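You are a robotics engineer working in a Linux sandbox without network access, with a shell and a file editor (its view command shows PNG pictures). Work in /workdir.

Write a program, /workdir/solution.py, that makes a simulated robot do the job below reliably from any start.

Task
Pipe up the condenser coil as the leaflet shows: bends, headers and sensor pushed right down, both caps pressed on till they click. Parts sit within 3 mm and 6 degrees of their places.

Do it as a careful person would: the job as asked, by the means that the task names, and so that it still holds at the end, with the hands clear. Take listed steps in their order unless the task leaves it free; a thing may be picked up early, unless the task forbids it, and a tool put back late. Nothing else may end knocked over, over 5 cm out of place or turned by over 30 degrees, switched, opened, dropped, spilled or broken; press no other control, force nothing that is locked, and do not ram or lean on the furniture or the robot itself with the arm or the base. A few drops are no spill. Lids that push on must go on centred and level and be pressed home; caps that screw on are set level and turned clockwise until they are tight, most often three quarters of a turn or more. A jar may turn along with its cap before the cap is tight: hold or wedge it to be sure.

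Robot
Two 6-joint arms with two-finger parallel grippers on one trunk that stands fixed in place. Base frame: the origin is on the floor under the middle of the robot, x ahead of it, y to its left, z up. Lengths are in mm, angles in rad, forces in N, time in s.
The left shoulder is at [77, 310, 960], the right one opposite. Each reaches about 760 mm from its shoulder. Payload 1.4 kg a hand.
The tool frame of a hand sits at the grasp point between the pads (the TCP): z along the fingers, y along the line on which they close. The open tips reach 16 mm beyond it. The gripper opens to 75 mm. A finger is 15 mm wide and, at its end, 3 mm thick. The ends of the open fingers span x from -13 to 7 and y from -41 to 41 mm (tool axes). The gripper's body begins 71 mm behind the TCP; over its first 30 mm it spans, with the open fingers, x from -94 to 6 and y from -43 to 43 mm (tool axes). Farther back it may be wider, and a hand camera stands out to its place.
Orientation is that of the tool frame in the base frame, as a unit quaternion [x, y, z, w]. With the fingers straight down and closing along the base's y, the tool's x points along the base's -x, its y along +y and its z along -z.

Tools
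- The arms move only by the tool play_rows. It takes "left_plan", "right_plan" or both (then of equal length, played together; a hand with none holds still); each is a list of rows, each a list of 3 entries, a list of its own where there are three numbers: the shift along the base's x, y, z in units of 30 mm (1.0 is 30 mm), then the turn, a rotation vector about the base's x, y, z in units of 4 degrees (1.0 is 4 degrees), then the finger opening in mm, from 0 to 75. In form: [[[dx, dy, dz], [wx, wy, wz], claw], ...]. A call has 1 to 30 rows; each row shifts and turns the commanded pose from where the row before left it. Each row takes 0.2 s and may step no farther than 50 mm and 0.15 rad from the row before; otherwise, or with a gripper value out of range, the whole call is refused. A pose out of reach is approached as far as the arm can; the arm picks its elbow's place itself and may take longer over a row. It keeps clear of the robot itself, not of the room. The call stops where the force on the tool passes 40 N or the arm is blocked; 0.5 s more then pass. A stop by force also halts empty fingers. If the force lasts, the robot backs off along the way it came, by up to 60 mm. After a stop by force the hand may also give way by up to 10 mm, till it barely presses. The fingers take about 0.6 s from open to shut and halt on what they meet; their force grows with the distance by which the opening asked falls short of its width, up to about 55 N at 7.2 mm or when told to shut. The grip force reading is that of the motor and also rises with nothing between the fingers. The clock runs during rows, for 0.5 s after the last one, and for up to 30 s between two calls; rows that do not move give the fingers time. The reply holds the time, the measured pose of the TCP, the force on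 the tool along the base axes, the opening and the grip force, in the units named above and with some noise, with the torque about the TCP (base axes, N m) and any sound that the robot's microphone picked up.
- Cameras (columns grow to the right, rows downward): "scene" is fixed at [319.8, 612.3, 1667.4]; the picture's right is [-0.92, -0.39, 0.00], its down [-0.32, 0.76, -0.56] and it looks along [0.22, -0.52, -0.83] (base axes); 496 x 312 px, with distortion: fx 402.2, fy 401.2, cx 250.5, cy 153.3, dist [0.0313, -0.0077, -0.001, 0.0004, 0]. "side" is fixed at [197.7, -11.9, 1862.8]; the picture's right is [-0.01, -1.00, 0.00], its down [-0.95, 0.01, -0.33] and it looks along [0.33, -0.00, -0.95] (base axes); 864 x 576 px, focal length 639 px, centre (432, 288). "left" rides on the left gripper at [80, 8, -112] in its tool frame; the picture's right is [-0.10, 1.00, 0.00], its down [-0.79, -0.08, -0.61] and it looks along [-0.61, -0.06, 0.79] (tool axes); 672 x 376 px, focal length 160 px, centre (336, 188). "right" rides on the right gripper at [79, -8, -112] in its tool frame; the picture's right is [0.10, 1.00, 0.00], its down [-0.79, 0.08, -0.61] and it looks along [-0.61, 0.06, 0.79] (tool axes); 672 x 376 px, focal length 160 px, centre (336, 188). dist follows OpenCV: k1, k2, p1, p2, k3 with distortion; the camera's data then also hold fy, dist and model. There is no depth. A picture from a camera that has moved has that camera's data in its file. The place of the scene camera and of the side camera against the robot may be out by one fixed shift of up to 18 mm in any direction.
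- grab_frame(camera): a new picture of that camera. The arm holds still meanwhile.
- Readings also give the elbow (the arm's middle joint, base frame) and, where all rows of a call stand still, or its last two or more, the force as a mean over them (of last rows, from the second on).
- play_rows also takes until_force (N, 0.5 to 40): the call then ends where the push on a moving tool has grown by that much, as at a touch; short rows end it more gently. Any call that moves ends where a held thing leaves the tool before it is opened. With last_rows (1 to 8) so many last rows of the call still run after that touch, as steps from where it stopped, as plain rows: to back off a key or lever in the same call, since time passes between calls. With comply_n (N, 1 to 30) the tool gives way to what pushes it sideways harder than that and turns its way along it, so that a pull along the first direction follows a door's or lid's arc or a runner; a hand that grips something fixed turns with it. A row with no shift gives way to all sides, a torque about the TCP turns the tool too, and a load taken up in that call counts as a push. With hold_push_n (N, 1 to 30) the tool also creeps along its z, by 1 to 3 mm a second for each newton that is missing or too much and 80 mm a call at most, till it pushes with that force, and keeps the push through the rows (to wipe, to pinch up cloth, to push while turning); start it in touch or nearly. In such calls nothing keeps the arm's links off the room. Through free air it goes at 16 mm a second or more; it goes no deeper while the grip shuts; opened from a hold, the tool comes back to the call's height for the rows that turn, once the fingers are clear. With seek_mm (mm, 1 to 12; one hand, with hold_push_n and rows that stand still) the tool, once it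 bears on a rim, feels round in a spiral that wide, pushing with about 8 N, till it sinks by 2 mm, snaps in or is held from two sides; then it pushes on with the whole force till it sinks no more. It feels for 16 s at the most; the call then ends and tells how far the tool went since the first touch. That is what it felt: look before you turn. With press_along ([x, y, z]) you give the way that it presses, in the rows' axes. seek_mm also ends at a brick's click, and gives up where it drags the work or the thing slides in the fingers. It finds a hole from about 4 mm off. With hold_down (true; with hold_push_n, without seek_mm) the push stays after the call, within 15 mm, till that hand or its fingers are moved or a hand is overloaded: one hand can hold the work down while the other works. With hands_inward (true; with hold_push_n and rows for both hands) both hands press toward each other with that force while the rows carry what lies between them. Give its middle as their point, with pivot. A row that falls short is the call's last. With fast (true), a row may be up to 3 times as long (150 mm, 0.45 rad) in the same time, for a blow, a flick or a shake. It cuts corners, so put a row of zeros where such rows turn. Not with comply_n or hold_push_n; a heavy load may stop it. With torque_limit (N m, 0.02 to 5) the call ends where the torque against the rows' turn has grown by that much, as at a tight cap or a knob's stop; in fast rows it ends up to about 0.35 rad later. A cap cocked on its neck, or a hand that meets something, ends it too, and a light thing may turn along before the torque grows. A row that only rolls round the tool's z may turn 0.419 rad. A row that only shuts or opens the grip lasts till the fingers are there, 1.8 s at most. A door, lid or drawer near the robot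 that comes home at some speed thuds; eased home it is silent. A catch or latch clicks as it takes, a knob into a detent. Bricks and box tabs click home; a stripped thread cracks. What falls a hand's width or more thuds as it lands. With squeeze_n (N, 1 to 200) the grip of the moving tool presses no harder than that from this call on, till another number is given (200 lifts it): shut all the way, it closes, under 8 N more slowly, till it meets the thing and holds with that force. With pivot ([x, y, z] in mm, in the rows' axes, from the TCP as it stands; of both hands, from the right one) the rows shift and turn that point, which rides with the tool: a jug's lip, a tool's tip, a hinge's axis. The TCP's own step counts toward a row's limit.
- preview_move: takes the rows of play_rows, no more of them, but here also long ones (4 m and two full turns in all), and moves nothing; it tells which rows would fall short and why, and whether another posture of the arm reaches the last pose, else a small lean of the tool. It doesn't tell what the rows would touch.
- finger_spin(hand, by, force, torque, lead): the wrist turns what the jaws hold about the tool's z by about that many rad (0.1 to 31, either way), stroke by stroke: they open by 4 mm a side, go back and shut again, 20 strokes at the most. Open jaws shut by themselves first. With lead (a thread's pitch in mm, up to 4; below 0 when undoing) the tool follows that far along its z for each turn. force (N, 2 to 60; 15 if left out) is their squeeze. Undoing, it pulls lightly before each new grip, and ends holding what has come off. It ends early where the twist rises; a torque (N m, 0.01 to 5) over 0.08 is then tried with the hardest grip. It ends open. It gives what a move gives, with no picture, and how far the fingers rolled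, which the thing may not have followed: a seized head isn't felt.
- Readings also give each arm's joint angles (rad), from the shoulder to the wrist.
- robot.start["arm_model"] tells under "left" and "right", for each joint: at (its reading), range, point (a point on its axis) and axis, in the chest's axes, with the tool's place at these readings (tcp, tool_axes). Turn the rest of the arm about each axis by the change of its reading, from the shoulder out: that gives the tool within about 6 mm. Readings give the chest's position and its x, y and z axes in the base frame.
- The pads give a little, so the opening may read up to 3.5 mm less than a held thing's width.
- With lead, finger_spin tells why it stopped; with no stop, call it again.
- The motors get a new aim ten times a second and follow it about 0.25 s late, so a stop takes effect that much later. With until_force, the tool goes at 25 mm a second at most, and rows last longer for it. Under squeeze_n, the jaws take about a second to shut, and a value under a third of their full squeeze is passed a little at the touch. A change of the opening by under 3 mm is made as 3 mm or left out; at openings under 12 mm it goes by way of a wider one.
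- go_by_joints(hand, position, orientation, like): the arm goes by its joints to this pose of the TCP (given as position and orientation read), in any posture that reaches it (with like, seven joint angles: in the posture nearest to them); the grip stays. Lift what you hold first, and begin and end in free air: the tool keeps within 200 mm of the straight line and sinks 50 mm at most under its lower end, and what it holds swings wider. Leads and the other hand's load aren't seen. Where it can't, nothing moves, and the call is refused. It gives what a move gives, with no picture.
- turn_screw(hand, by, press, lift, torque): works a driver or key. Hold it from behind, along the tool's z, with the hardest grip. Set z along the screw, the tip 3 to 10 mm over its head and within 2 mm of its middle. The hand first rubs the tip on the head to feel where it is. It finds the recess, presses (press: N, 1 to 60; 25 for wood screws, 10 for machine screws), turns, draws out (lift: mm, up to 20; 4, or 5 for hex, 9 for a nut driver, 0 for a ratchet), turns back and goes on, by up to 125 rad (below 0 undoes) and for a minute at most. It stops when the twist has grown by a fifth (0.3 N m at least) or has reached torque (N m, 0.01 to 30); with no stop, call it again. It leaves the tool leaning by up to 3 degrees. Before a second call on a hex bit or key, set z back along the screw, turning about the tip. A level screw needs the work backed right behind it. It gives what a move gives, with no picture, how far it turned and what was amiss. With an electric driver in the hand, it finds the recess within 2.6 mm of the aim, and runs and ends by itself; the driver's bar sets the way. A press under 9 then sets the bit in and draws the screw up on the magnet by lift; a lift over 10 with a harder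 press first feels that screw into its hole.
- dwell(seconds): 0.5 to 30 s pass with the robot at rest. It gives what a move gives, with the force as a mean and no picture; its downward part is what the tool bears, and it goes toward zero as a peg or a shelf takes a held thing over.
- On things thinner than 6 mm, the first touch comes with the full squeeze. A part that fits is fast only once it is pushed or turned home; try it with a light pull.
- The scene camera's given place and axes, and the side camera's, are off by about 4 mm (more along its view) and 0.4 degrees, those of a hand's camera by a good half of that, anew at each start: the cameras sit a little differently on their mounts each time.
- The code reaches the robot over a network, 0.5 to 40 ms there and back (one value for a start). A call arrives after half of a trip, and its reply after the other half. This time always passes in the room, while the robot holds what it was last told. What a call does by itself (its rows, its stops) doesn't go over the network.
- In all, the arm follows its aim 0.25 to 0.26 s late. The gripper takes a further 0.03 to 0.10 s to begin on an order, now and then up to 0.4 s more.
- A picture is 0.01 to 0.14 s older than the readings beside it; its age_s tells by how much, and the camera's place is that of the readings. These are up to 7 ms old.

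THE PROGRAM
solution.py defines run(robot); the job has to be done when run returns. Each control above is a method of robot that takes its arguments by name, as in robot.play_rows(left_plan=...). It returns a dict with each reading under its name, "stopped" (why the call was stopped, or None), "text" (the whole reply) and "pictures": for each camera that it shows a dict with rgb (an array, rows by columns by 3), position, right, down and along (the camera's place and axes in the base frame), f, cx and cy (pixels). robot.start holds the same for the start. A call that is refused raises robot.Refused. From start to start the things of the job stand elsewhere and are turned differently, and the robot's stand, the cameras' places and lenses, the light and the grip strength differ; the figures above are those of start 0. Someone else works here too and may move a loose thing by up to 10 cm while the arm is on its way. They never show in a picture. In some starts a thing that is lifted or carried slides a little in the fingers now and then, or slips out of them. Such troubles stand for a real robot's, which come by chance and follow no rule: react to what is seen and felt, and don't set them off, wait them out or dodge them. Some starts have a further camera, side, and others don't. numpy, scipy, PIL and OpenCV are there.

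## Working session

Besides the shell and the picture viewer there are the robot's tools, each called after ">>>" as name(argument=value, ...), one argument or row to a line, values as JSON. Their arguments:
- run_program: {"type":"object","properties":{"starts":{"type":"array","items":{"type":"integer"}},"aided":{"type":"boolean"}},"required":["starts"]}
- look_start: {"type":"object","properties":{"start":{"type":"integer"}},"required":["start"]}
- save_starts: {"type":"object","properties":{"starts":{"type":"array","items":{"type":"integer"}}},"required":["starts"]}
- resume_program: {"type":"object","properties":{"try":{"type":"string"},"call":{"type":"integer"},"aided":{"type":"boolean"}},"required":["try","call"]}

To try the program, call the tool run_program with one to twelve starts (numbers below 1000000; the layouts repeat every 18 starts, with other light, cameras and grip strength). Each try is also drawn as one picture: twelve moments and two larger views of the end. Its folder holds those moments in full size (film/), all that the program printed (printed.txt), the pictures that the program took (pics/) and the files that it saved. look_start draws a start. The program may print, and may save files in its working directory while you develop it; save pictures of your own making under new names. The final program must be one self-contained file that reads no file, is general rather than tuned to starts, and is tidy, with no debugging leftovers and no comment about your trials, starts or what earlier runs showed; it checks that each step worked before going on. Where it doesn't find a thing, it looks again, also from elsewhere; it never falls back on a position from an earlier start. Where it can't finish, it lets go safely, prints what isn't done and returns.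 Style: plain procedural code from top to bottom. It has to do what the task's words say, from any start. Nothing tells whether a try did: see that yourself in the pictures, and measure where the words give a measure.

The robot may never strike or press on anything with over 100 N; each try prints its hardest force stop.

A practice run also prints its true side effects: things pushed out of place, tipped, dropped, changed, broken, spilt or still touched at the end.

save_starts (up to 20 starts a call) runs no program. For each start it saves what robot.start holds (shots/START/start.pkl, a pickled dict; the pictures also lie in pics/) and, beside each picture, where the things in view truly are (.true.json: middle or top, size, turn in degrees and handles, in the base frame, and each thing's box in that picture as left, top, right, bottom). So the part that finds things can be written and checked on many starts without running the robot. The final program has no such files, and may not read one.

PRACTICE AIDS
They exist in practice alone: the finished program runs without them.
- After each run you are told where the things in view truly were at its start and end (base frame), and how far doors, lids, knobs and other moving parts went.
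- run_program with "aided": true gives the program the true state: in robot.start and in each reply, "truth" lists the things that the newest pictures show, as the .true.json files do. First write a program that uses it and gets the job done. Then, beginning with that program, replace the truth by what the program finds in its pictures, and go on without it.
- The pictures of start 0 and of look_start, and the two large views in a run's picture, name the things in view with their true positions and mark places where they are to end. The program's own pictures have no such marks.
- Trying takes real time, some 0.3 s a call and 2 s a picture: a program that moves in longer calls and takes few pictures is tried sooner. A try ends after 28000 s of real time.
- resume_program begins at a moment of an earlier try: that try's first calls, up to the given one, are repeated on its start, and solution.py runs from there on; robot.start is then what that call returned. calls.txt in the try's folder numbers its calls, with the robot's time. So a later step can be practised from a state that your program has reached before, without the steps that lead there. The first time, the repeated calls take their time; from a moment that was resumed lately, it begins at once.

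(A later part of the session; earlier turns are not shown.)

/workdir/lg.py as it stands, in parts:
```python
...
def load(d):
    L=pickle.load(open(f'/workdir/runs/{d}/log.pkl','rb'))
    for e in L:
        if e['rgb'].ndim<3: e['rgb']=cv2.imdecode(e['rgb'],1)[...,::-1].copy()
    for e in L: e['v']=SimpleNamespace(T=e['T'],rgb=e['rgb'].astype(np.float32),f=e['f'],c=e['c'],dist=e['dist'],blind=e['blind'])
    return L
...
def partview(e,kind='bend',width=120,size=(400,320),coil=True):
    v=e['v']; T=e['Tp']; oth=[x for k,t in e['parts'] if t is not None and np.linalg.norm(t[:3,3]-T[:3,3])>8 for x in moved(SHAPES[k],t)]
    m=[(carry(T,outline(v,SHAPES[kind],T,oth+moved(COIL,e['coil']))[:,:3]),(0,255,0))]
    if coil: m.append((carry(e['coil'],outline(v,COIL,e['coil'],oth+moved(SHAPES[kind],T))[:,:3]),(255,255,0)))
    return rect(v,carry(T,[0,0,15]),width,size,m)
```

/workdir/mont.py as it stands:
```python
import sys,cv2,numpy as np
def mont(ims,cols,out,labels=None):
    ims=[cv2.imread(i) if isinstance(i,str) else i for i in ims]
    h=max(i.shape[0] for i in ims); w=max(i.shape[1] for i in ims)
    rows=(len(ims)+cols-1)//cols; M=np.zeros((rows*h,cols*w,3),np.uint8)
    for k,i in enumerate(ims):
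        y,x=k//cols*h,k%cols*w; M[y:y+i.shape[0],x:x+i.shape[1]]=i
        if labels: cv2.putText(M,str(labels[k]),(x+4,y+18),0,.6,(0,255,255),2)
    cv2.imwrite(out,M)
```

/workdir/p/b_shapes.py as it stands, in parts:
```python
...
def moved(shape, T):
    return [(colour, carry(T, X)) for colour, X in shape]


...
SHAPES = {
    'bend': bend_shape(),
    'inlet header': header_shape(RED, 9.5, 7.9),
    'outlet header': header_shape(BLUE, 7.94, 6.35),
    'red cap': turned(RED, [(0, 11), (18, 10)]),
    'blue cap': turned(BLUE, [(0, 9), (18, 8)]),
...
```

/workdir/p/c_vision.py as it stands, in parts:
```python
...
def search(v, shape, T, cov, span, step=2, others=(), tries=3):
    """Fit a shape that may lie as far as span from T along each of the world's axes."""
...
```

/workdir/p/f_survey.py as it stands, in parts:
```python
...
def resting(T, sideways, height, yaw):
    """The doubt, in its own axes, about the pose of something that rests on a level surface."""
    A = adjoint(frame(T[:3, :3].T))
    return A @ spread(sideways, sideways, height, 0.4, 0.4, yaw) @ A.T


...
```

>>> run_program(
  starts=[0,6],
)

```text
start 0: the program ran to its end; ended at 1788 s after 602 calls; force stops 0; side effects: none; picture: runs/024_start0/film.png
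truly, at the start (base frame, mm): copper coil bend middle [491.0, 237.0, 761.0], turned -173.0 degrees; copper coil bend middle [496.0, 159.0, 766.0], turned -7.0 degrees; copper coil bend middle [491.0, 118.0, 766.0], turned -7.0 degrees; copper coil bend middle [486.0, 76.0, 766.0], turned -7.0 degrees; copper coil bend middle [481.0, 34.0, 766.0], turned -7.0 degrees; copper coil bend middle [475.0, -7.0, 766.0], turned -7.0 degrees; copper coil bend middle [470.0, -49.0, 766.0], turned -7.0 degrees; copper coil bend middle [465.0, -91.0, 766.0], turned -7.0 degrees; copper coil bend middle [460.0, -132.0, 766.0], turned -7.0 degrees; copper coil bend middle [455.0, -174.0, 766.0], turned -7.0 degrees; inlet header middle [676.0, 309.0, 793.0], turned 4.0 degrees; outlet header middle [655.0, -204.0, 793.0], turned 0.0 degrees; yellow coil sensor middle [515.0, -306.0, 767.0], turned -168.0 degrees; red header cap middle [538.0, 388.0, 749.0], turned -148.0 degrees; blue header cap middle [776.0, -257.0, 749.0], turned -102.0 degrees
truly, at the end (base frame, mm): copper coil bend middle [688.0, 135.0, 862.0], turned -90.0 degrees; copper coil bend middle [655.0, 117.0, 862.0], turned 91.0 degrees; copper coil bend middle [638.0, 183.0, 862.0], turned -30.0 degrees; copper coil bend middle [638.0, 31.0, 862.0], turned -30.0 degrees; copper coil bend middle [672.0, 69.0, 862.0], turned 30.0 degrees; copper coil bend middle [672.0, -84.0, 862.0], turned 30.0 degrees; copper coil bend middle [622.0, 135.0, 862.0], turned 91.0 degrees; copper coil bend middle [622.0, -16.0, 862.0], turned -90.0 degrees; copper coil bend middle [655.0, -36.0, 862.0], turned -91.0 degrees; copper coil bend middle [688.0, -17.0, 862.0], turned -90.0 degrees; inlet header middle [688.0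, 117.0, 889.0], turned -90.0 degrees; outlet header middle [622.0, 3.0, 889.0], turned 90.0 degrees; yellow coil sensor middle [531.0, -331.0, 748.0], turned -37.0 degrees; red header cap middle [688.0, 117.0, 931.0], turned -163.0 degrees; blue header cap middle [622.0, 3.0, 931.0], turned -81.0 degrees; sensor holder block middle [620.0, -295.0, 747.0], turned -90.0 degrees
 
 
 
 
 
 
 
 
 
 
 
 
 
 
 
 
 
 
 
 
 
 
 
 
 
 
 
 
 
 
 
 
 
 
 
 
 
 
 
 
 
 
 
 
 
 
 
 
 
 
 
 
 
 
 
 
 
 
 
 
 
 
 
 
 
 
 
 
 
 
 
 
 
 
 
 
 
 
 
 
 
 
 
 
 
 
 
 
 
 
 
 
 
 
 
 
 
 
 
 
 
 
 
 
 
 
 
 
 
 
 
 
 
 
 
 
 
 
 
 
 
 
 
 
 
 
 
 
 
 
 
 
 
 
 
 
 
 
 
 
 
 
 
 
 
 
 
 
 
 
 
 
 
 
 
 
 
 
 
 
 
 
 
 
 
 
 
 
 
 
 
 
 
 
 
 
 
 
 
 
 
 
 
 
 
 
 
 
 
 
 
 
 
 
 
 
 
 
 
 
 
 
 
 
 
 
 
 
 
 
 
 
 
 
 
 
 
 
 
 
 
 
 
 
 
 
 
 
 
 
 
 
 
 
 
 
 
 
 
 
 
 
 
 
 
 
 
 
 
 
 
 
 
 
 
 
 
 
 
 
 
 
 
 
 
 
 
 
 
 
 
 
 
 
 
 
 
 
 
 
 
 
 
 
 
 
 
 
 
 
 
 
 
 
 
 
 
 
 
 
 
 
 
 
 
 
 
 
 
 
 
 
 
 
 
 
 
 
 
 
 
 
 
 
 
 
 
 
 
 
 
 
 
 
 
 
 
 
 
 
 
 
 
 
 
 
 
 
 
 
 
 
 
 
 
 
 
 
 
 
 
 
 
 
 
 
 
 
 
 
 
 
 
 
 
 
 
 
 
 
 
 
 
 
 
 
 
 
 
 
 
 
 
 
 
 
 
 
 
 
 
 
 
 
 
 
 
 
 
 
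 
 
 
 
 
 
 
 
 
 
 
 
 
 
 
 
 
 
 
 
 
 
 
 
 
 
 
 
 
 
 
 
 
 
 
 
 
 
 
 
 
 
 
 
 
 
 
 
 
 
 
 
 
 
 
 
 
 
 
 
 
 
 
 
 
 
 
 
 
 
 
 
 
 
 
 
 
 
 
 
 
 
 
 
 
 
 
 
 
 
 
 
 
 
 
 
 
 
 
 
 
 
 
 
 
 
 
 
 
 
 
 
 
 
 
 
 
 
 
 
 
 
 
 
 
 
 
 
 
 
 
 
 
 
 
 
 
 
 
 
 
 
 
 
 
 
 
 
 
 
 
 
 
 
 
 
 
 
 
 
 
 
 
 
 
 
 
 
 
 
 
 
 
 
 
 
 
 
 
 
 
 
 
 
 
 
 
 
 
 
 
 
 
 
 
 
 
 
 
 
 
 
 
 
 
 
 
 
 
 
 
 
 
 
 
 
 
 
 
 
 
 
 
 
 
 
 
 
 
 
 
 
 
 
 
 
 
 
 
 
 
 
 
 
 
 
 
 
 
 
 
 
 
 
 
 
 
 
 
 
 
 
 
 
 
 
 
 
 
 
 
 
 
 
 
 
 
 
 
 
 
 
 
 
 
 
 
 
 
 
 
 
 
 
 
 
 
 
 
 
 
 
 
 
 
 
 
 
 
 
 
 
 
 
 
 
 
 
 
 
 
 
 
 
 
 
 
 
 
 
 
 
 
 
 
 
 
 
 
 
 
 
 
 
 
 
 
 
 
 
 
 
 
 
 
 
 
 
 
 
 
 
 
 
 
 
 
 
 
 
 
 
 
 
 
 
 
 
 
 
 
 
 
 
 
 
 
 
 
 
 
 
 
 
 
 
 
 
 
 
 
 
 
 
 
 
 
 
 
 
 
 
 
 
 
 
 
 
 
 
 
 
 
 
 
 
 
 
 
 
 
 
 
 
 
 
 
 
 
 
 
 
 
 
 
 
 
 
 
 
 
 
 
 
 
 
 
 
 
 
 
 
 
 
 
 
 
 
 
 
 
 
 
 
 
 
 
 
 
 
 
 
 
 
 
 
 
 
 
 
 
 
 
 
 
 
 
 
 
 
 
 
 
 
 
 
 
 
 
 
 
 
 
 
 
 
 
 
 
 
 
 
 
 
 
 
 
 
 
 
 
 
 
 
 
 
 
 
 
 
 
 
 
 
 
 
 
 
 
 
 
 
 
 
 
 
 
 
 
 
 
 
 
 
 
 
 
 
 
 
 
 
 
 
 
 
 
 
 
 
 
 
 
 
 
 
 
 
 
 
 
 
 
 
 
 
 
 
 
 
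 
 
 
 
 
 
 
 
 
 
 
 
 
 
 
 
 
 
 
 
 
 
 
 
 
 
 
 
 
 
 
 
 
 
 
 
 
 
 
 
 
 
 
 
 
 
 
 
 
 
 
 
 
 
 
 
 
 
 
 
 
 
 
 
 
 
 
 
 
 
 
 
 
 
 
 
 
 
 
 
 
 
 
 
 
 
 
 
 
 
 
 
 
 
 
 
 
 
 
 
 
 
 
 
 
 
 
 
 
 
 
 
 
 
 
 
 
 
 
 
 
 
 
 
 
 
 
 
 
 
 
 
 
 
 
 
 
 
 
 
 
 
 
 
 
 
 
 
 
 
 
 
 
 
 
 
 
 
 
 
 
 
 
 
 
 
 
 
 
 
 
 
 
 
 
 
 
 
 
 
 
 
 
 
 
 
 
 
 
 
 
 
 
 
 
 
 
 
 
 
 
 
 
 
 
 
 
 
 
 
 
 
 
 
 
 
 
 
 
 
 
 
 
 
 
  done 111111111111110 1787.5

start 6: the program ran to its end; ended at 1710 s after 608 calls; force stops 0; side effects: coil sensor on the floor; picture: runs/024_start6/film.png
truly, at the start (base frame, mm): copper coil bend middle [485.0, 240.0, 766.0], turned 1.0 degrees; copper coil bend middle [486.0, 198.0, 766.0], turned 1.0 degrees; copper coil bend middle [487.0, 156.0, 766.0], turned 1.0 degrees; copper coil bend middle [488.0, 114.0, 766.0], turned 1.0 degrees; copper coil bend middle [489.0, 72.0, 766.0], turned 1.0 degrees; copper coil bend middle [490.0, 30.0, 766.0], turned 1.0 degrees; copper coil bend middle [491.0, -12.0, 766.0], turned 1.0 degrees; copper coil bend middle [492.0, -54.0, 766.0], turned 1.0 degrees; copper coil bend middle [493.0, -96.0, 766.0], turned 1.0 degrees; copper coil bend middle [397.0, -116.0, 761.0], turned 67.0 degrees; inlet header middle [752.0, 279.0, 793.0], turned -6.0 degrees; outlet header middle [665.0, -255.0, 793.0], turned -1.0 degrees; yellow coil sensor middle [475.0, -292.0, 767.0], turned -11.0 degrees; red header cap middle [754.0, 376.0, 749.0], turned 63.0 degrees; blue header cap middle [671.0, -309.0, 749.0], turned -77.0 degrees
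truly, at the end (base frame, mm): copper coil bend middle [655.0, 66.0, 862.0], turned 90.0 degrees; copper coil bend middle [622.0, 86.0, 862.0], turned 91.0 degrees; copper coil bend middle [638.0, -19.0, 862.0], turned -30.0 degrees; copper coil bend middle [639.0, 133.0, 862.0], turned -30.0 degrees; copper coil bend middle [672.0, -133.0, 862.0], turned 30.0 degrees; copper coil bend middle [672.0, 19.0, 862.0], turned 30.0 degrees; copper coil bend middle [622.0, -67.0, 862.0], turned -90.0 degrees; copper coil bend middle [655.0, -86.0, 862.0], turned -90.0 degrees; copper coil bend middle [688.0, -66.0, 862.0], turned -90.0 degrees; copper coil bend middle [688.0, 86.0, 862.0], turned 90.0 degrees; inlet header middle [688.0, 67.0, 889.0], turned -90.0 degrees; outlet header middle [622.0, -48.0, 889.0], turned 90.0 degrees; red header cap middle [688.0, 67.0, 931.0], turned 33.0 degrees; blue header cap middle [622.0, -48.0, 931.0], turned -61.0 degrees; sensor holder block middle [620.0, -345.0, 747.0], turned -90.0 degrees; header holder block middle [660.0, -253.0, 747.0], turned -91.0 degrees
 
 
 
 
 
 
 
 
 
 
 
 
 
 
 
 
 
 
 
 
 
 
 
 
 
 
 
 
 
 
 
 
 
 
 
 
 
 
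 
 
 
 
 
 
 
 
 
 
 
 
 
 
 
 
 
 
 
 
 
 
 
 
 
 
 
 
 
 
 
 
 
 
 
 
 
 
 
 
 
 
 
 
 
 
 
 
 
 
 
 
 
 
 
 
 
 
 
 
 
 
 
 
 
 
 
 
 
 
 
 
 
 
 
 
 
 
 
 
 
 
 
 
 
 
 
 
 
 
 
 
 
 
 
 
 
 
 
 
 
 
 
 
 
 
 
 
 
 
 
 
 
 
 
 
 
 
 
 
 
 
 
 
 
 
 
 
 
 
 
 
 
 
 
 
 
 
 
 
 
 
 
 
 
 
 
 
 
 
 
 
 
 
 
 
 
 
 
 
 
 
 
 
 
 
 
 
 
 
 
 
 
 
 
 
 
 
 
 
 
 
 
 
 
 
 
 
 
 
 
 
 
 
 
 
 
 
 
 
 
 
 
 
 
 
 
 
 
 
 
 
 
 
 
 
 
 
 
 
 
 
 
 
 
 
 
 
 
 
 
 
 
 
 
 
 
 
 
 
 
 
 
 
 
 
 
 
 
 
 
 
 
 
 
 
 
 
 
 
 
 
 
 
 
 
 
 
 
 
 
 
 
 
 
 
 
 
 
 
 
 
 
 
 
 
 
 
 
 
 
 
 
 
 
 
 
 
 
 
 
 
 
 
 
 
 
 
 
 
 
 
 
 
 
 
 
 
 
 
 
 
 
 
 
 
 
 
 
 
 
 
 
 
 
 
 
 
 
 
 
 
 
 
 
 
 
 
 
 
 
 
 
 
 
 
 
 
 
 
 
 
 
 
 
 
 
 
 
 
 
 
 
 
 
 
 
 
 
 
 
 
 
 
 
 
 
 
 
 
 
 
 
 
 
 
 
 
 
 
 
 
 
 
 
 
 
 
 
 
 
 
 
 
 
 
 
 
 
 
 
 
 
 
 
 
 
 
 
 
 
 
 
 
 
 
 
 
 
 
 
 
 
 
 
 
 
 
 
 
 
 
 
 
 
 
 
 
 
 
 
 
 
 
 
 
 
 
 
 
 
 
 
 
 
 
 
 
 
 
 
 
 
 
 
 
 
 
 
 
 
 
 
 
 
 
 
 
 
 
 
 
 
 
 
 
 
 
 
 
 
 
 
 
 
 
 
 
 
 
 
 
 
 
 
 
 
 
 
 
 
 
 
 
 
 
 
 
 
 
 
 
 
 
 
 
 
 
 
 
 
 
 
 
 
 
 
 
 
 
 
 
 
 
 
 
 
 
 
 
 
 
 
 
 
 
 
 
 
 
 
 
 
 
 
 
 
 
 
 
 
 
 
 
 
 
 
 
 
 
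 
 
 
 
 
 
 
 
 
 
 
 
 
 
 
 
 
 
 
 
 
 
 
 
 
 
 
 
 
 
 
 
 
 
 
 
 
 
 
 
 
 
 
 
 
 
 
 
 
 
 
 
 
 
 
 
 
 
 
 
 
 
 
 
 
 
 
 
 
 
 
 
 
 
 
 
 
 
 
 
 
 
 
 
 
 
 
 
 
 
 
 
 
 
 
 
 
 
 
 
 
 
 
 
 
 
 
 
 
 
 
 
 
 
 
 
 
 
 
 
 
 
 
 
 
 
 
 
 
 
 
 
 
 
 
 
 
 
 
 
 
 
 
 
 
 
 
 
 
 
 
 
 
 
 
 
 
 
 
 
 
 
 
 
 
 
 
 
 
 
 
 
 
 
 
 
 
 
 
 
 
 
 
 
 
 
 
 
 
 
 
 
 
 
 
 
 
 
 
 
 
 
 
 
 
 
 
 
 
 
 
 
 
 
 
 
 
 
 
 
 
 
 
 
 
 
 
 
 
 
 
 
 
 
 
 
 
 
 
 
 
 
 
 
 
 
 
 
 
 
 
 
 
 
 
 
 
 
 
 
 
 
 
 
 
 
 
 
 
 
 
 
 
 
 
 
 
 
 
 
 
 
 
 
 
 
 
 
 
 
 
 
 
 
 
 
 
 
 
 
 
 
 
 
 
 
 
 
 
 
 
 
 
 
 
 
 
 
 
 
 
 
 
 
 
 
 
 
 
 
 
 
 
 
 
 
 
 
 
 
 
 
 
 
 
 
 
 
 
 
 
 
 
 
 
 
 
 
 
 
 
 
 
 
 
 
 
 
 
 
 
 
 
 
 
 
 
 
 
 
 
 
 
 
 
 
 
 
 
 
 
 
 
 
 
 
 
 
 
 
 
 
 
 
 
 
 
 
 
 
 
 
 
 
 
 
 
 
 
 
 
 
 
 
 
 
 
 
 
 
 
 
 
 
 
 
 
 
 
 
 
 
 
 
 
 
 
 
 
 
 
 
 
 
 
 
 
 
 
 
 
 
 
 
 
 
 
 
 
 
 
 
 
 
 
 
 
 
 
 
 
 
 
 
 
 
 
 
 
 
 
 
 
 
 
 
 
 
 
 
 
 
 
 
 
 
 
 
 
 
 
 
 
 
 
 
 
 
 
 
 
 
 
 
 
 
 
 
 
 
 
 
 
 
 
 
 
 
 
 
 
 
 
 
 
 
 
 
 
 
 
 
 
 
 
 
 
 
 
 
 
 
 
 
 
 
 
 
 
 
 
 
 
 
 
 
 
 
 
 
 
 
 
 
 
 
 
 
 
 
 
 
 
 
 
 
 
  done 111111111111110 1710.3
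```

```bash
cd /workdir; for r in 0 6; do echo == $r; grep -v '^ *$' runs/024_start$r/printed.txt > /tmp/p$r.txt; grep -E "^PLAN|: the|: a|wiggled|slid|stood|STOP|lack" /tmp/p$r.txt | cut -c1-150; awk '/PLAN.*sensor/{f=1} f' /tmp/p$r.txt | grep -v settle | cut -c1-160 | head -60; done
```

```text
== 0
PLAN 57s  bend left 106 [486. 241. 740.] tilt 46 cant 0 50.8 margin [31. 26.] gap [6. 2.]
PLAN 158s  bend right 82 [ 451. -170.  745.] tilt 56 cant 0 50.8 margin [33. 13.] gap [2. 4.]
PLAN 246s  bend left 79 [492. 164. 746.] tilt 40 cant 0 50.8 margin [29. 25.] gap [2. 2.]
PLAN 318s  bend right 77 [ 456. -128.  746.] tilt 50 cant 0 50.8 margin [40. 28.] gap [2. 2.]
    wiggled [-2.73  0.96  3.37] [ 0.77 -0.25]
PLAN 407s  bend left 88 [466. -44. 746.] tilt 30 cant 0 50.8 margin [43. 18.] gap [4. 2.]
PLAN 475s  bend right 93 [461. -86. 746.] tilt 46 cant 0 50.8 margin [46. 30.] gap [2. 4.]
PLAN 544s  bend left 112 [487. 122. 746.] tilt 36 cant 0 12.7 margin [77. 36.] gap [6. 6.]
    wiggled [-0.37  1.27  1.67] [ 0.06 -1.07]
PLAN 638s  bend right 94 [476.  39. 746.] tilt 60 cant 0 12.7 margin [42. 11.] gap [4. 6.]
PLAN 720s  bend left 107 [481.  81. 746.] tilt 45 cant 0 12.7 margin [70. 32.] gap [4. 6.]
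bend: the part is not where it was 743.0 []
PLAN 799s  bend left 112 [481.  81. 746.] tilt 48 cant 0 12.7 margin [69. 44.] gap [4. 6.]
PLAN 892s  bend right 106 [471.  -3. 746.] tilt 48 cant 0 12.7 margin [53. 30.] gap [4. 6.]
PLAN 966s  inlet header left 112 [671. 314. 745.] tilt 60 cant 0 15.8 margin [42. 37.] gap [ 4. 12.]
PLAN 1040s  outlet header right 170 [ 651. -200.  745.] tilt 64 cant 0 12.7 margin [30. 72.] gap [ 6. 12.]
    slid 0.84 682 True [ 5.99  0.03  3.76  1.72 -1.68  0.66]
    wiggled [-6.55 -3.29  2.33] [1.   0.52]
PLAN 1218s  red cap left 124 [533. 392. 740.] tilt 52 cant 0 22 margin [52. 31.] gap [4. 8.]
PLAN 1300s  blue cap right 123 [ 735. -254.  742.] tilt 48 cant 0 18 margin [19. 27.] gap [4. 8.]
    wiggled [ 2.01 -2.01 15.54] [-0.37  0.31]
PLAN 1436s  sensor right 108 [ 511. -302.  741.] tilt 55 cant 0 16 margin [45. 30.] gap [12.  2.]
sensor: the part does not sit right 1526.9 ['heard: thud']
PLAN 1589s  sensor right 76 [ 536. -283.  748.] tilt 29 cant 0 16 margin [32. 26.] gap [2. 2.]
sensor: the part is not where it was 1599.6 ['heard: thud']
PLAN 1661s  sensor right 75 [ 535. -283.  749.] tilt 29 cant 0 16 margin [31. 26.] gap [2. 2.]
sensor: the part is not where it was 1673.0 ['heard: thud']
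PLAN 1735s  sensor right 84 [ 536. -283.  748.] tilt 32 cant 0 16 margin [30. 18.] gap [2. 2.]
sensor: the part is not where it was 1746.3 ['heard: thud']
PLAN 1436s  sensor right 108 [ 511. -302.  741.] tilt 55 cant 0 16 margin [45. 30.] gap [12.  2.]
    found 0.89 108 [ 4.07  0.21 -1.88  0.03 -0.01 -0.  ]
    found 0.81 199 [ 1.58  0.09 -0.55  0.01 -0.01  0.01]
    found 0.77 275 [ 1.28 -0.08 -0.42  0.01  0.   -0.01] 0.83 [ 0.26 -0.19  0.14]
    grip 14.8 16 [-2.99  0.38 -0.79]
    held True [-0.07 -0.09 -0.03] 0.71 54 [ 0.09  0.47 -0.03 -0.21  0.46 -0.04]
    held True [0.12 0.01 0.01] 0.72 55 [ 0.08  0.1   0.02  0.09  0.3  -0.02]
    hover [ 1.02  0.15 11.23] [ 0.19 -0.1 ]
    held True [-0.57 -0.34 -0.14] 0.72 54 [ 0.08  0.16 -0.06  0.03  0.36 -0.02]
    hover [0.67 0.11 2.27] [0.45 0.06]
    sunk [ 3.76  0.9  26.58] [-1.65 -0.52]
    sunk [ 0.04 -3.73  6.24] [-0.08  0.37]
    thrust 12 [ 1.11 -5.79  0.6 ] []
    seen sensor True 0.11 13 [ 0.   -0.01 -0.28] [-0.68  0.27]
    seen sensor True 0.12 25 [-0.02  0.24 -0.24] [-1.32  4.94]
sensor: the part does not sit right 1526.9 ['heard: thud']
    survey [] sen 0.75 0.29 90
PLAN 1589s  sensor right 76 [ 536. -283.  748.] tilt 29 cant 0 16 margin [32. 26.] gap [2. 2.]
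    found 0.34 26 [ 0.01 -0.12  0.45  0.   -0.11 -0.  ]
sensor: the part is not where it was 1599.6 ['heard: thud']
    survey [] sen 0.75 0.32 90
PLAN 1661s  sensor right 75 [ 535. -283.  749.] tilt 29 cant 0 16 margin [31. 26.] gap [2. 2.]
    found 0.25 20 [-2.28 -0.25  1.03 -0.01 -0.17  0.  ]
sensor: the part is not where it was 1673.0 ['heard: thud']
    survey [] sen 0.75 0.28 90
PLAN 1735s  sensor right 84 [ 536. -283.  748.] tilt 32 cant 0 16 margin [30. 18.] gap [2. 2.]
    found 0.24 18 [-1.09 -0.01  1.1   0.   -0.14  0.  ]
sensor: the part is not where it was 1746.3 ['heard: thud']
    seen bend True 0.79 333 [ 0.1  -0.16  0.45] [ 0.14 -0.04]
    seen bend True 0.79 136 [-0.16 -0.16  0.09] [1.27 2.06]
    seen bend True 0.7 178 [-0.16 -0.06  1.06] [ 0.32 -0.18]
    seen bend True 0.79 191 [-0.5   0.2   1.02] [ 2.1  -1.56]
    seen bend True 0.82 432 [-0.21 -0.85  1.11] [0.29 0.97]
    seen bend True 0.81 370 [-0.29  0.43  0.83] [0.79 0.36]
    seen bend True 0.83 499 [-0.32 -0.17  0.99] [0.17 0.34]
    seen bend True 0.76 165 [-0.22 -0.03  0.59] [-0.81 -0.52]
    seen bend True 0.66 176 [0.35 0.13 1.24] [-1.04 -0.04]
    seen bend True 0.84 197 [ 0.11 -0.31  0.25] [0.89 0.83]
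    seen inlet header True 0.77 1488 [0.16 0.45 0.91] [-0.39  0.01]
    seen outlet header True 0.7 1369 [-0.22  0.54  0.62] [-0.04  0.16]
    seen red cap True 0.98 297 [-0.34  0.25 -0.09] [-0.15 -0.31]
    seen blue cap True 0.86 364 [-0.12  0.28 -0.1 ] [-0.23 -0.37]
  done 111111111111110 1787.5
== 6
PLAN 56s  bend left 102 [ 405. -114.  740.] tilt 48 cant 0 50.8 margin [62. 29.] gap [4. 2.]
PLAN 147s  bend right 92 [501. -94. 746.] tilt 52 cant 0 50.8 margin [37. 29.] gap [2. 4.]
PLAN 231s  bend left 93 [495. 242. 745.] tilt 44 cant 0 50.8 margin [22. 32.] gap [2. 4.]
PLAN 318s  bend right 79 [500. -52. 746.] tilt 42 cant 0 50.8 margin [49. 26.] gap [2. 2.]
PLAN 389s  bend left 80 [496. 200. 746.] tilt 34 cant 0 50.8 margin [36. 27.] gap [2. 2.]
PLAN 449s  bend right 79 [499. -10. 746.] tilt 38 cant 0 50.8 margin [54. 30.] gap [2. 2.]
PLAN 515s  bend left 108 [497. 115. 746.] tilt 36 cant 0 12.7 margin [71. 36.] gap [4. 6.]
    slid 0.86 124 True [ 0.33  0.03  5.49 -0.1  -1.4  -0.4 ]
PLAN 582s  bend right 105 [499.  32. 746.] tilt 57 cant 0 12.7 margin [51. 32.] gap [4. 6.]
PLAN 654s  bend left 106 [496. 158. 746.] tilt 51 cant 0 12.7 margin [59. 43.] gap [4. 6.]
PLAN 738s  bend right 107 [498.  74. 746.] tilt 45 cant 0 12.7 margin [57. 37.] gap [4. 6.]
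PLAN 830s  inlet header left 101 [763. 280. 744.] tilt 72 cant 0 15.8 margin [57. 15.] gap [ 4. 12.]
    lack 118.0
PLAN 944s  outlet header right 118 [ 673. -254.  745.] tilt 48 cant 0 12.7 margin [32. 43.] gap [ 6. 12.]
PLAN 1024s  red cap left 121 [764. 377. 740.] tilt 52 cant 0 22 margin [24. 24.] gap [4. 8.]
PLAN 1127s  blue cap right 125 [ 679. -308.  740.] tilt 44 cant 0 18 margin [58. 32.] gap [4. 8.]
PLAN 1215s  sensor right 107 [ 481. -291.  742.] tilt 58 cant 0 16 margin [33. 37.] gap [12.  2.]
    slid 0.81 75 True [ -1.98   0.07   4.36  -0.23 -13.32   0.33]
    wiggled [-7.45 -8.13 17.78] [1.87 1.9 ]
sensor: the part does not sit right 1383.8 ['heard: thud', 'heard: thud, thud, thud, thud']
sensor: the part is not found 1477.9 ['heard: thud', 'heard: thud, thud, thud, thud']
sensor: the part is not found 1567.6 ['heard: thud', 'heard: thud, thud, thud, thud']
sensor: the part is not found 1657.3 ['heard: thud', 'heard: thud, thud, thud, thud']
PLAN 1215s  sensor right 107 [ 481. -291.  742.] tilt 58 cant 0 16 margin [33. 37.] gap [12.  2.]
    found 0.79 106 [ 5.31  1.4  -2.34 -0.03  0.02 -0.01]
    found 0.75 196 [ 3.84  0.93 -1.59  0.03 -0.02 -0.01]
    found 0.65 246 [ 4.08  1.14 -1.71  0.01  0.01  0.  ] 0.52 [ 0.15  0.24 -0.04]
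    grip 14.4 16 [2.57 1.17 0.29]
    held True [ 0.06  0.22 -0.02] 0.64 46 [ 0.11  0.26 -0.08 -0.34  0.3  -0.01]
    held True [-0.28  0.57  0.02] 0.56 40 [ 0.18  0.07 -0.31 -0.09  0.41 -0.01]
    hover [ 0.53  0.99 12.97] [-0.37  0.3 ]
    held True [-0.74  0.59 -0.11] 0.49 33 [ 0.16  0.04  0.26  0.04  0.48 -0.01]
    slid 0.81 75 True [ -1.98   0.07   4.36  -0.23 -13.32   0.33]
    hover [ 9.24 11.48  1.7 ] [ -7.45 -10.94]
    held False [0. 0. 0.] 0.6 43 [0.23 0.23 0.74 0.01 1.24 0.01]
    hover [-10.2   -2.23 -12.22] [2.06 0.91]
    held False [0. 0. 0.] 0.62 47 [-0.    0.08  0.24  0.08  0.35  0.01]
    hover [-3.24  1.91  0.71] [-0.08  0.03]
    held False [0. 0. 0.] 0.62 46 [-0.08  0.1  -0.06  0.08  0.17  0.02]
    hover [ -6.53  -0.37 -15.82] [2.22 0.07]
    sunk [ 6.18  0.02 31.78] [-2.23 -0.12]
    sunk [ 3.97 -1.13 19.24] [-1.8  -0.06]
    wiggled [-7.45 -8.13 17.78] [1.87 1.9 ]
    thrust 12 [-30.84 -11.09 -19.95] []
    seen sensor True 0.06 6 [-0.    0.    2.18] [-0.06  0.06]
    seen sensor True 0.11 28 [-0.04  0.13  0.73] [-1.18  1.52]
sensor: the part does not sit right 1383.8 ['heard: thud', 'heard: thud, thud, thud, thud']
    survey [('sensor', 1)]
sensor: the part is not found 1477.9 ['heard: thud', 'heard: thud, thud, thud, thud']
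    survey [('sensor', 1)]
sensor: the part is not found 1567.6 ['heard: thud', 'heard: thud, thud, thud, thud']
    survey [('sensor', 1)]
sensor: the part is not found 1657.3 ['heard: thud', 'heard: thud, thud, thud, thud']
    seen bend True 0.62 334 [-0.24 -0.15  0.72] [0.72 0.48]
    seen bend True 0.64 164 [-0.08  0.26  0.45] [1.33 1.49]
    seen bend True 0.52 157 [-0.24 -0.17  1.22] [0.86 1.26]
    seen bend True 0.74 144 [-0.04  0.03  1.59] [-0.23 -0.1 ]
    seen bend True 0.61 280 [0.01 0.07 1.67] [-1.09  0.  ]
    seen bend True 0.66 331 [-0.34 -0.55  0.64] [ 0.99 -0.22]
    seen bend True 0.52 293 [-0.24 -0.42  0.76] [0.5  0.83]
    seen bend True 0.44 128 [0.08 0.27 0.22] [ 0.34 -1.22]
    seen bend True 0.61 167 [0.18 0.14 1.33] [ 0.03 -0.66]
    seen bend True 0.7 198 [-0.11  0.04  0.4 ] [0.71 0.3 ]
    seen inlet header True 0.56 1190 [0.16 0.37 1.14] [-0.46  0.14]
    seen outlet header True 0.54 1105 [-0.01 -0.12  0.53] [ 0.11 -0.13]
    seen red cap True 0.72 242 [-0.02 -0.01 -0.02] [-0.06  0.51]
    seen blue cap True 0.68 251 [-0.15 -0.29 -0.21] [ 0.56 -0.07]
  done 111111111111110 1710.3
```

```bash
cd /workdir; cat t14.py lg.py; python3 t14.py 024_start0 1436 1530 pre,held,free,slid 4
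```

```text
from lg import *
d=sys.argv[1]; t0,t1=map(float,sys.argv[2:4]); tags=sys.argv[4].split(',') if len(sys.argv)>4 else ['pre','held','free']
L=[e for e in load(d) if t0<=e['time']<=t1 and e['tag'] in tags][:15]
mont([partview(e,e['kind'],220 if 'header' in e['kind'] else 120) for e in L],min(len(L),int(sys.argv[5]) if len(sys.argv)>5 else 3),'v/a.png',['%s %.0f'%(e['tag'],e['time']) for e in L])
import glob,sys
for f in sorted(glob.glob('/workdir/p/[a-w]_*.py')): exec(compile(open(f).read(),f,'exec'))
exec(open('/workdir/p/x_dev.py').read())
from mont import mont
def load(d):
    L=pickle.load(open(f'/workdir/runs/{d}/log.pkl','rb'))
    for e in L:
        if e['rgb'].ndim<3: e['rgb']=cv2.imdecode(e['rgb'],1)[...,::-1].copy()
    for e in L: e['v']=SimpleNamespace(T=e['T'],rgb=e['rgb'].astype(np.float32),f=e['f'],c=e['c'],dist=e['dist'],blind=e['blind'])
    return L
def rect(v,target,width=120,size=(400,320),marks=()):
    T=v.T; z=np.array(target,float)-T[:3,3]; f=size[0]*np.linalg.norm(z)/width; z/=np.linalg.norm(z); x=np.cross(z,(0,0,1)); x/=np.linalg.norm(x); y=np.cross(z,x)
    a,b=np.meshgrid(np.arange(size[0])-size[0]/2+.5,np.arange(size[1])-size[1]/2+.5)
    D=(a[...,None]*x+b[...,None]*y+f*z)@T[:3,:3]
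    im=cv2.remap(np.ascontiguousarray(v.rgb[...,::-1]),pixels(v,D).astype(np.float32),None,cv2.INTER_CUBIC).clip(0,255).astype(np.uint8)
    for P,col in marks:
        P=P-T[:3,3]
        for p in P:
            if p@z>10: cv2.circle(im,(int(p@x/(p@z)*f+size[0]/2),int(p@y/(p@z)*f+size[1]/2)),0,col,-1)
    return im
def partview(e,kind='bend',width=120,size=(400,320),coil=True):
    v=e['v']; T=e['Tp']; oth=[x for k,t in e['parts'] if t is not None and np.linalg.norm(t[:3,3]-T[:3,3])>8 for x in moved(SHAPES[k],t)]
    m=[(carry(T,outline(v,SHAPES[kind],T,oth+moved(COIL,e['coil']))[:,:3]),(0,255,0))]
    if coil: m.append((carry(e['coil'],outline(v,COIL,e['coil'],oth+moved(SHAPES[kind],T))[:,:3]),(255,255,0)))
    return rect(v,carry(T,[0,0,15]),width,size,m)
```

View /workdir/v/a.png

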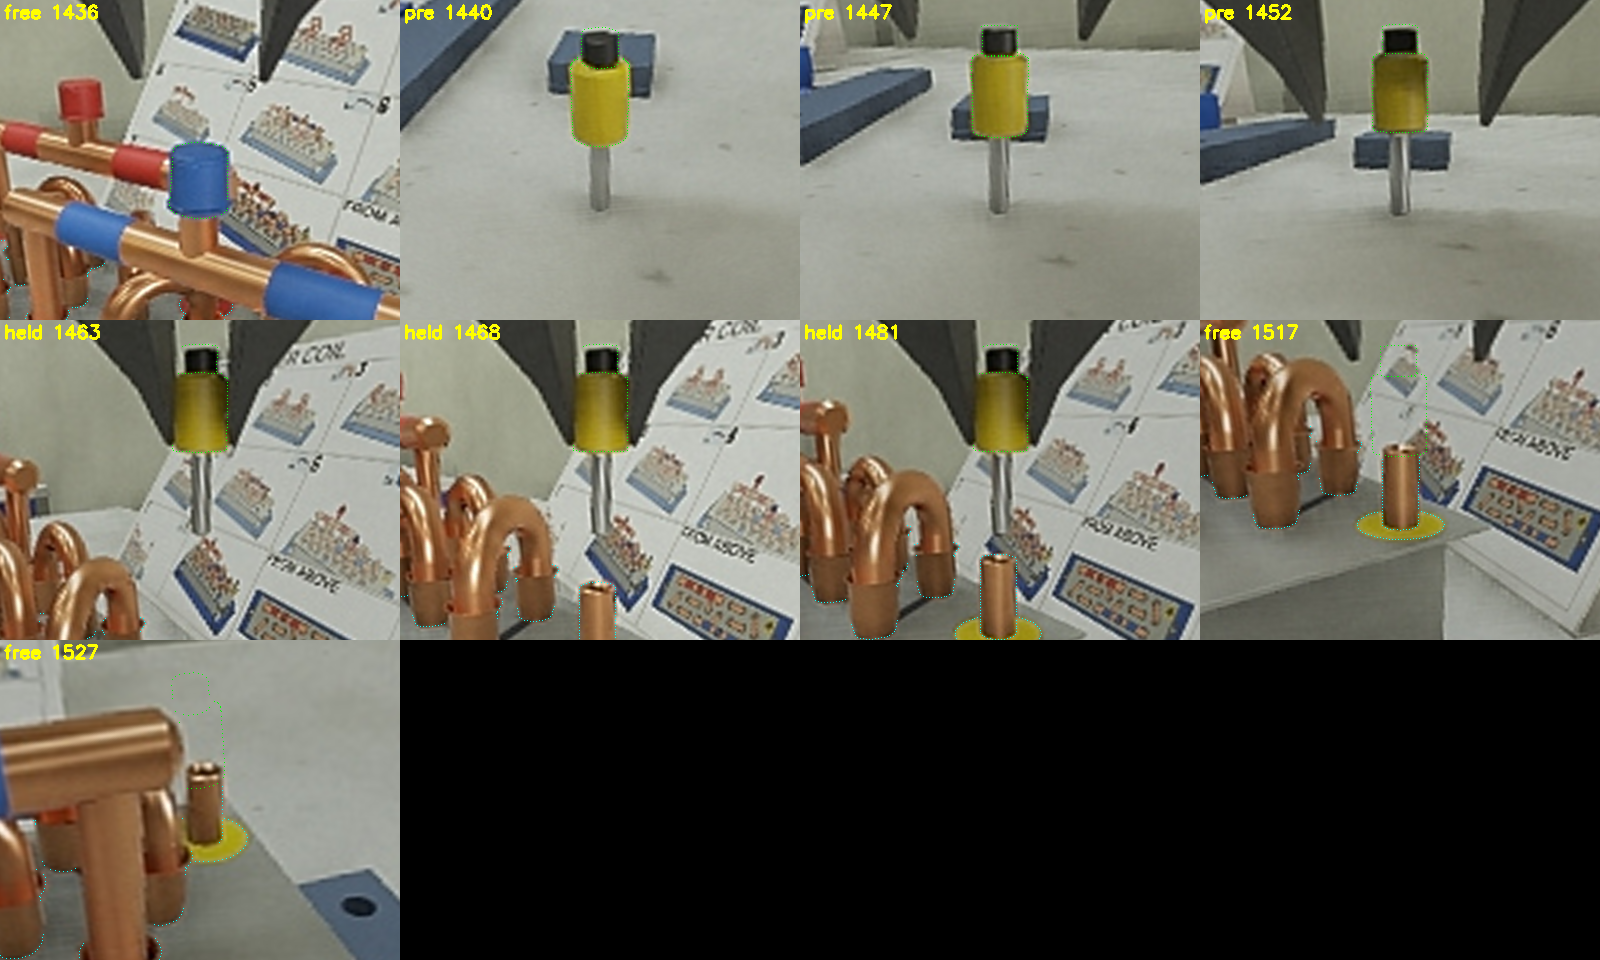

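```bash
cd /workdir; python3 t14.py 024_start6 1228 1330 pre,held,slid 4; sed -n '/PLAN 1215/,/wiggled/p' /tmp/p6.txt | cut -c1-120;  sed -n '/PLAN 515/,/seen/p' /tmp/p6.txt | cut -c1-120; sed -n '/PLAN 1040/,/seen/p' /tmp/p0.txt | cut -c1-120
```

```text
PLAN 1215s  sensor right 107 [ 481. -291.  742.] tilt 58 cant 0 16 margin [33. 37.] gap [12.  2.]
    found 0.79 106 [ 5.31  1.4  -2.34 -0.03  0.02 -0.01]
    settle [-0.91  0.98  1.23]
    found 0.75 196 [ 3.84  0.93 -1.59  0.03 -0.02 -0.01]
    settle [0.99 0.2  2.59]
    found 0.65 246 [ 4.08  1.14 -1.71  0.01  0.01  0.  ] 0.52 [ 0.15  0.24 -0.04]
    grip 14.4 16 [2.57 1.17 0.29]
    held True [ 0.06  0.22 -0.02] 0.64 46 [ 0.11  0.26 -0.08 -0.34  0.3  -0.01]
    settle [-0.86 -1.18 -6.06]
    settle [0.45 0.74 4.25]
    held True [-0.28  0.57  0.02] 0.56 40 [ 0.18  0.07 -0.31 -0.09  0.41 -0.01]
    hover [ 0.53  0.99 12.97] [-0.37  0.3 ]
    settle [ 0.47 -2.86  4.  ]
    settle [ 0.7  -0.2   0.16]
    held True [-0.74  0.59 -0.11] 0.49 33 [ 0.16  0.04  0.26  0.04  0.48 -0.01]
    slid 0.81 75 True [ -1.98   0.07   4.36  -0.23 -13.32   0.33]
    hover [ 9.24 11.48  1.7 ] [ -7.45 -10.94]
    settle [-30.43  -2.52 -37.24]
    settle [-20.2   -0.56 -35.34]
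    settle [-10.86  -1.12 -12.36]
    held False [0. 0. 0.] 0.6 43 [0.23 0.23 0.74 0.01 1.24 0.01]
    hover [-10.2   -2.23 -12.22] [2.06 0.91]
    settle [-24.86  -1.51 -38.6 ]
    settle [-32.43  -2.06 -52.52]
    settle [-3.83  2.76  0.77]
    held False [0. 0. 0.] 0.62 47 [-0.    0.08  0.24  0.08  0.35  0.01]
    hover [-3.24  1.91  0.71] [-0.08  0.03]
    settle [-12.63   1.62 -21.16]
    settle [-2.64  1.71 -4.54]
    settle [ -7.17   0.4  -15.46]
    held False [0. 0. 0.] 0.62 46 [-0.08  0.1  -0.06  0.08  0.17  0.02]
    hover [ -6.53  -0.37 -15.82] [2.22 0.07]
    settle [-8.26  1.39 -6.13]
    settle [1.3  2.48 8.72]
    settle [ -5.97  -0.4  -11.03]
    sunk [ 6.18  0.02 31.78] [-2.23 -0.12]
    sunk [ 3.97 -1.13 19.24] [-1.8  -0.06]
    wiggled [-7.45 -8.13 17.78] [1.87 1.9 ]
PLAN 515s  bend left 108 [497. 115. 746.] tilt 36 cant 0 12.7 margin [71. 36.] gap [4. 6.]
    found 0.94 222 [-0.74 -2.17 -2.08 -0.02  0.01 -0.45]
    settle [ 0.8  -1.02  3.52]
    found 0.56 294 [-3.5  -1.66  0.43  0.07 -0.01 -0.74]
    settle [-1.28  0.77 -0.29]
    found 0.45 303 [-1.27 -1.54 -1.21  0.05 -0.   -0.63] 0.8 [ 0.16  1.33 -0.2 ]
    grip 10.9 12.7 [-2.15  0.62  3.41]
    held True [ 0.34 -0.47  0.26] 0.48 78 [-0.4   0.16 -1.63 -0.12 -0.69 -0.02]
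    slid 0.86 124 True [ 0.33  0.03  5.49 -0.1  -1.4  -0.4 ]
    settle [-1.27  0.12 -6.08]
    settle [ 0.06 -1.04  2.83]
    held True [ 0.03 -0.67  0.15] 0.83 125 [-0.03 -0.02 -0.12  0.17  0.11 -0.04]
    hover [ 0.22 -1.41 11.72] [-0.35  0.09]
    settle [-0.18  0.67  2.56]
    held True [-0.29 -0.08 -0.03] 0.91 168 [ 0.09 -0.07  0.04 -0.01 -0.26 -0.35]
    hover [0.14 1.1  3.13] [-0.52  0.09]
    sunk [ 2.67 -1.41  9.89] [-0.8   0.29]
    sunk [ 3.36 -1.6   2.28] [-0.82  0.43]
    seen bend True 1.0 87 [ 0.14  0.12 -0.3 ] [ 0.56 -0.87]
PLAN 1040s  outlet header right 170 [ 651. -200.  745.] tilt 64 cant 0 12.7 margin [30. 72.] gap [ 6. 12.]
    found 0.71 456 [-2.5   3.39  1.72 -0.21 -0.32 -0.15]
    settle [-0.1   0.16 -0.56]
    found 0.51 735 [-2.42  3.33  1.89 -0.23 -0.43 -0.2 ]
    settle [1.7  1.04 7.41]
    settle [1.53 1.38 1.42]
    settle [-1.93  0.24 -3.47]
    settle [1.73 1.31 2.91]
    found 0.44 966 [-0.22  2.45  1.16  0.2  -0.47 -0.22] 0.69 [ 1.36 -0.21 -0.14]
    grip 11.5 12.7 [ 0.88 -2.37  4.61]
    stroke [ 772.45 -252.04] [-32.93  -2.22  -0.  ] 23.85
    held False [0. 0. 0.] 0.41 346 [ 1.19 -1.51 -1.39 -0.81 -0.81 -2.32]
    slid 0.84 682 True [ 5.99  0.03  3.76  1.72 -1.68  0.66]
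    follow 0.87 72 [ 774.05 -253.35  740.96] [ 1.59 -1.31  1.15]
    settle [-6.83  0.69 -8.52]
    settle [-0.14 -1.36 -1.3 ]
    follow 0.94 78 [ 771.59 -252.22  741.47] [-2.46  1.13  0.51]
    settle [-0.9   0.45 -3.59]
    down [-1.61 -0.23  1.05]
    pulled [-3.4   0.46 -4.02]
    follow 0.95 75 [ 748.96 -253.63  741.8 ] [1.32 0.21 0.33]
    stroke [ 748.96 -253.63] [-24.94  -1.68  -0.  ] 13.85
    held False [0. 0. 0.] 0.75 593 [ 3.74 -1.05  0.29 -1.26 -2.84 -0.33]
    follow 0.87 77 [ 747.92 -252.99  742.16] [-1.03  0.64  0.36]
    settle [-1.02 -0.15 -6.86]
    settle [ 4.24  1.3  10.36]
    settle [-0.93 -0.14  0.97]
    follow 0.97 74 [ 748.36 -252.99  742.35] [ 0.44 -0.    0.19]
    settle [-1.99 -0.33  0.2 ]
    settle [ 0.15 -0.39 -3.77]
    down [-0.94  0.46  1.75]
    pulled [-3.21 -0.57 -1.14]
    follow 0.93 71 [ 734.54 -253.58  742.44] [2.15 0.48 0.09]
    held True [0.66 0.75 0.03] 0.69 434 [ 3.34 -0.81  0.41 -0.73 -2.46  0.42]
    settle [-0.7  -0.61  1.08]
    held True [ 0.66 -0.61 -0.08] 0.7 430 [ 0.61 -0.89 -0.22 -0.2  -0.07  0.8 ]
    hover [ 1.59 -1.57  8.57] [ 1.13 -1.02]
    settle [-1.91 -0.89  1.4 ]
    settle [-0.16 -1.52 -2.2 ]
    settle [-1.    0.31 -0.58]
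    held True [ 0.4  -0.8  -0.25] 0.72 468 [-0.15 -1.18  0.02 -0.81  0.12 -0.64]
    hover [ 0.88 -0.19 -1.44] [-0.52  0.16]
    sunk [ 6.    0.87 13.77] [-1.18 -0.56]
    sunk [ 7.81  3.95 13.24] [-2.27 -1.23]
    wiggled [-6.55 -3.29  2.33] [1.   0.52]
    seen outlet header True 0.79 310 [ 0.77 -1.07  0.79] [-1.16 -0.23]
```

View /workdir/v/a.png

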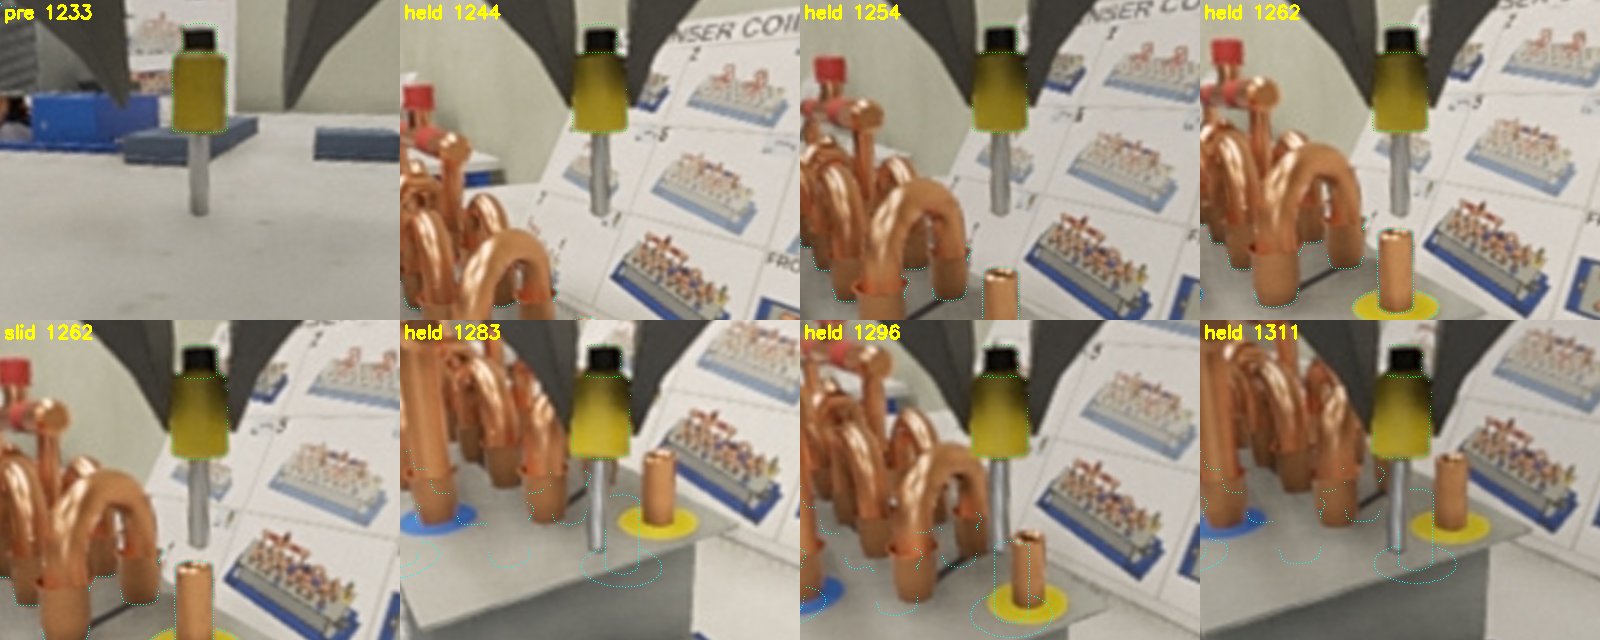

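```bash
cd /workdir; cat > t20.py <<'E'
from lg import *
ims=[];lab=[]
for d,t0,t1 in (('024_start6',516,545),('024_start0',1041,1095)):
    L=[e for e in load(d) if t0<=e['time']<=t1 and e['tag'] in ('pre','held','slid')][:5]
    for e in L:
        v=e['v']; T=e['Tp']; sh=SHAPES[e['kind']]
        oth=[x for k,t in e['parts'] if t is not None and np.linalg.norm(t[:3,3]-T[:3,3])>12 for x in moved(SHAPES[k],t)]
        f=search(v,sh,T,resting(T,6,6,2),(8,8,8),others=oth)
        print(e['tag'],e['time'],T[:3,3],'->',f.T[:3,3],round(f.score,2),f.count,'cam',v.T[:3,3],np.sqrt(np.diag(f.cov))[:3])
        ims.append(partview(e,e['kind'],220 if 'header' in e['kind'] else 120,(320,280))); lab.append('%s %.0f'%(e['tag'],e['time']))
mont(ims,5,'v/a.png',lab)
E
python3 t20.py
```

```text
pre 523.4 [496.32 113.28 743.75] -> [499.21 113.14 741.47] 0.81 217 cam [362.33 118.4  895.14] [2.34 0.22 1.95]
pre 530.4 [493.56 113.74 746.26] -> [499.34 114.18 743.91] 0.76 192 cam [359.34 117.36 853.81] [2.66 0.22 1.37]
pre 536.2 [495.93 115.24 744.42] -> [499.28 115.27 743.24] 0.73 174 cam [354.98 120.12 828.14] [2.96 0.23 0.97]
pre 1048.7 [ 648.22 -196.29  746.81] -> [ 648.17 -196.34  746.87] 0.65 451 cam [549.09 -94.82 874.51] [0.45 0.6  0.3 ]
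pre 1055.1 [ 648.31 -196.36  746.97] -> [ 652.19 -201.84  746.04] 0.7 563 cam [544.15 -88.73 829.1 ] [0.21 0.5  0.12]
pre 1072.7 [ 651.86 -197.46  746.09] -> [ 652.53 -199.06  746.09] 0.61 526 cam [546.7  -86.26 807.71] [0.18 0.49 0.1 ]
held 1083.6 [ 725.51 -284.14  800.42] -> [ 725.66 -285.14  795.04] 0.81 664 cam [ 592.4  -221.59  880.3 ] [0.16 0.32 0.09]
slid 1083.6 [ 725.9  -285.42  795.03] -> [ 725.81 -285.3   795.08] 0.81 660 cam [ 592.4  -221.59  880.3 ] [0.16 0.3  0.09]
```

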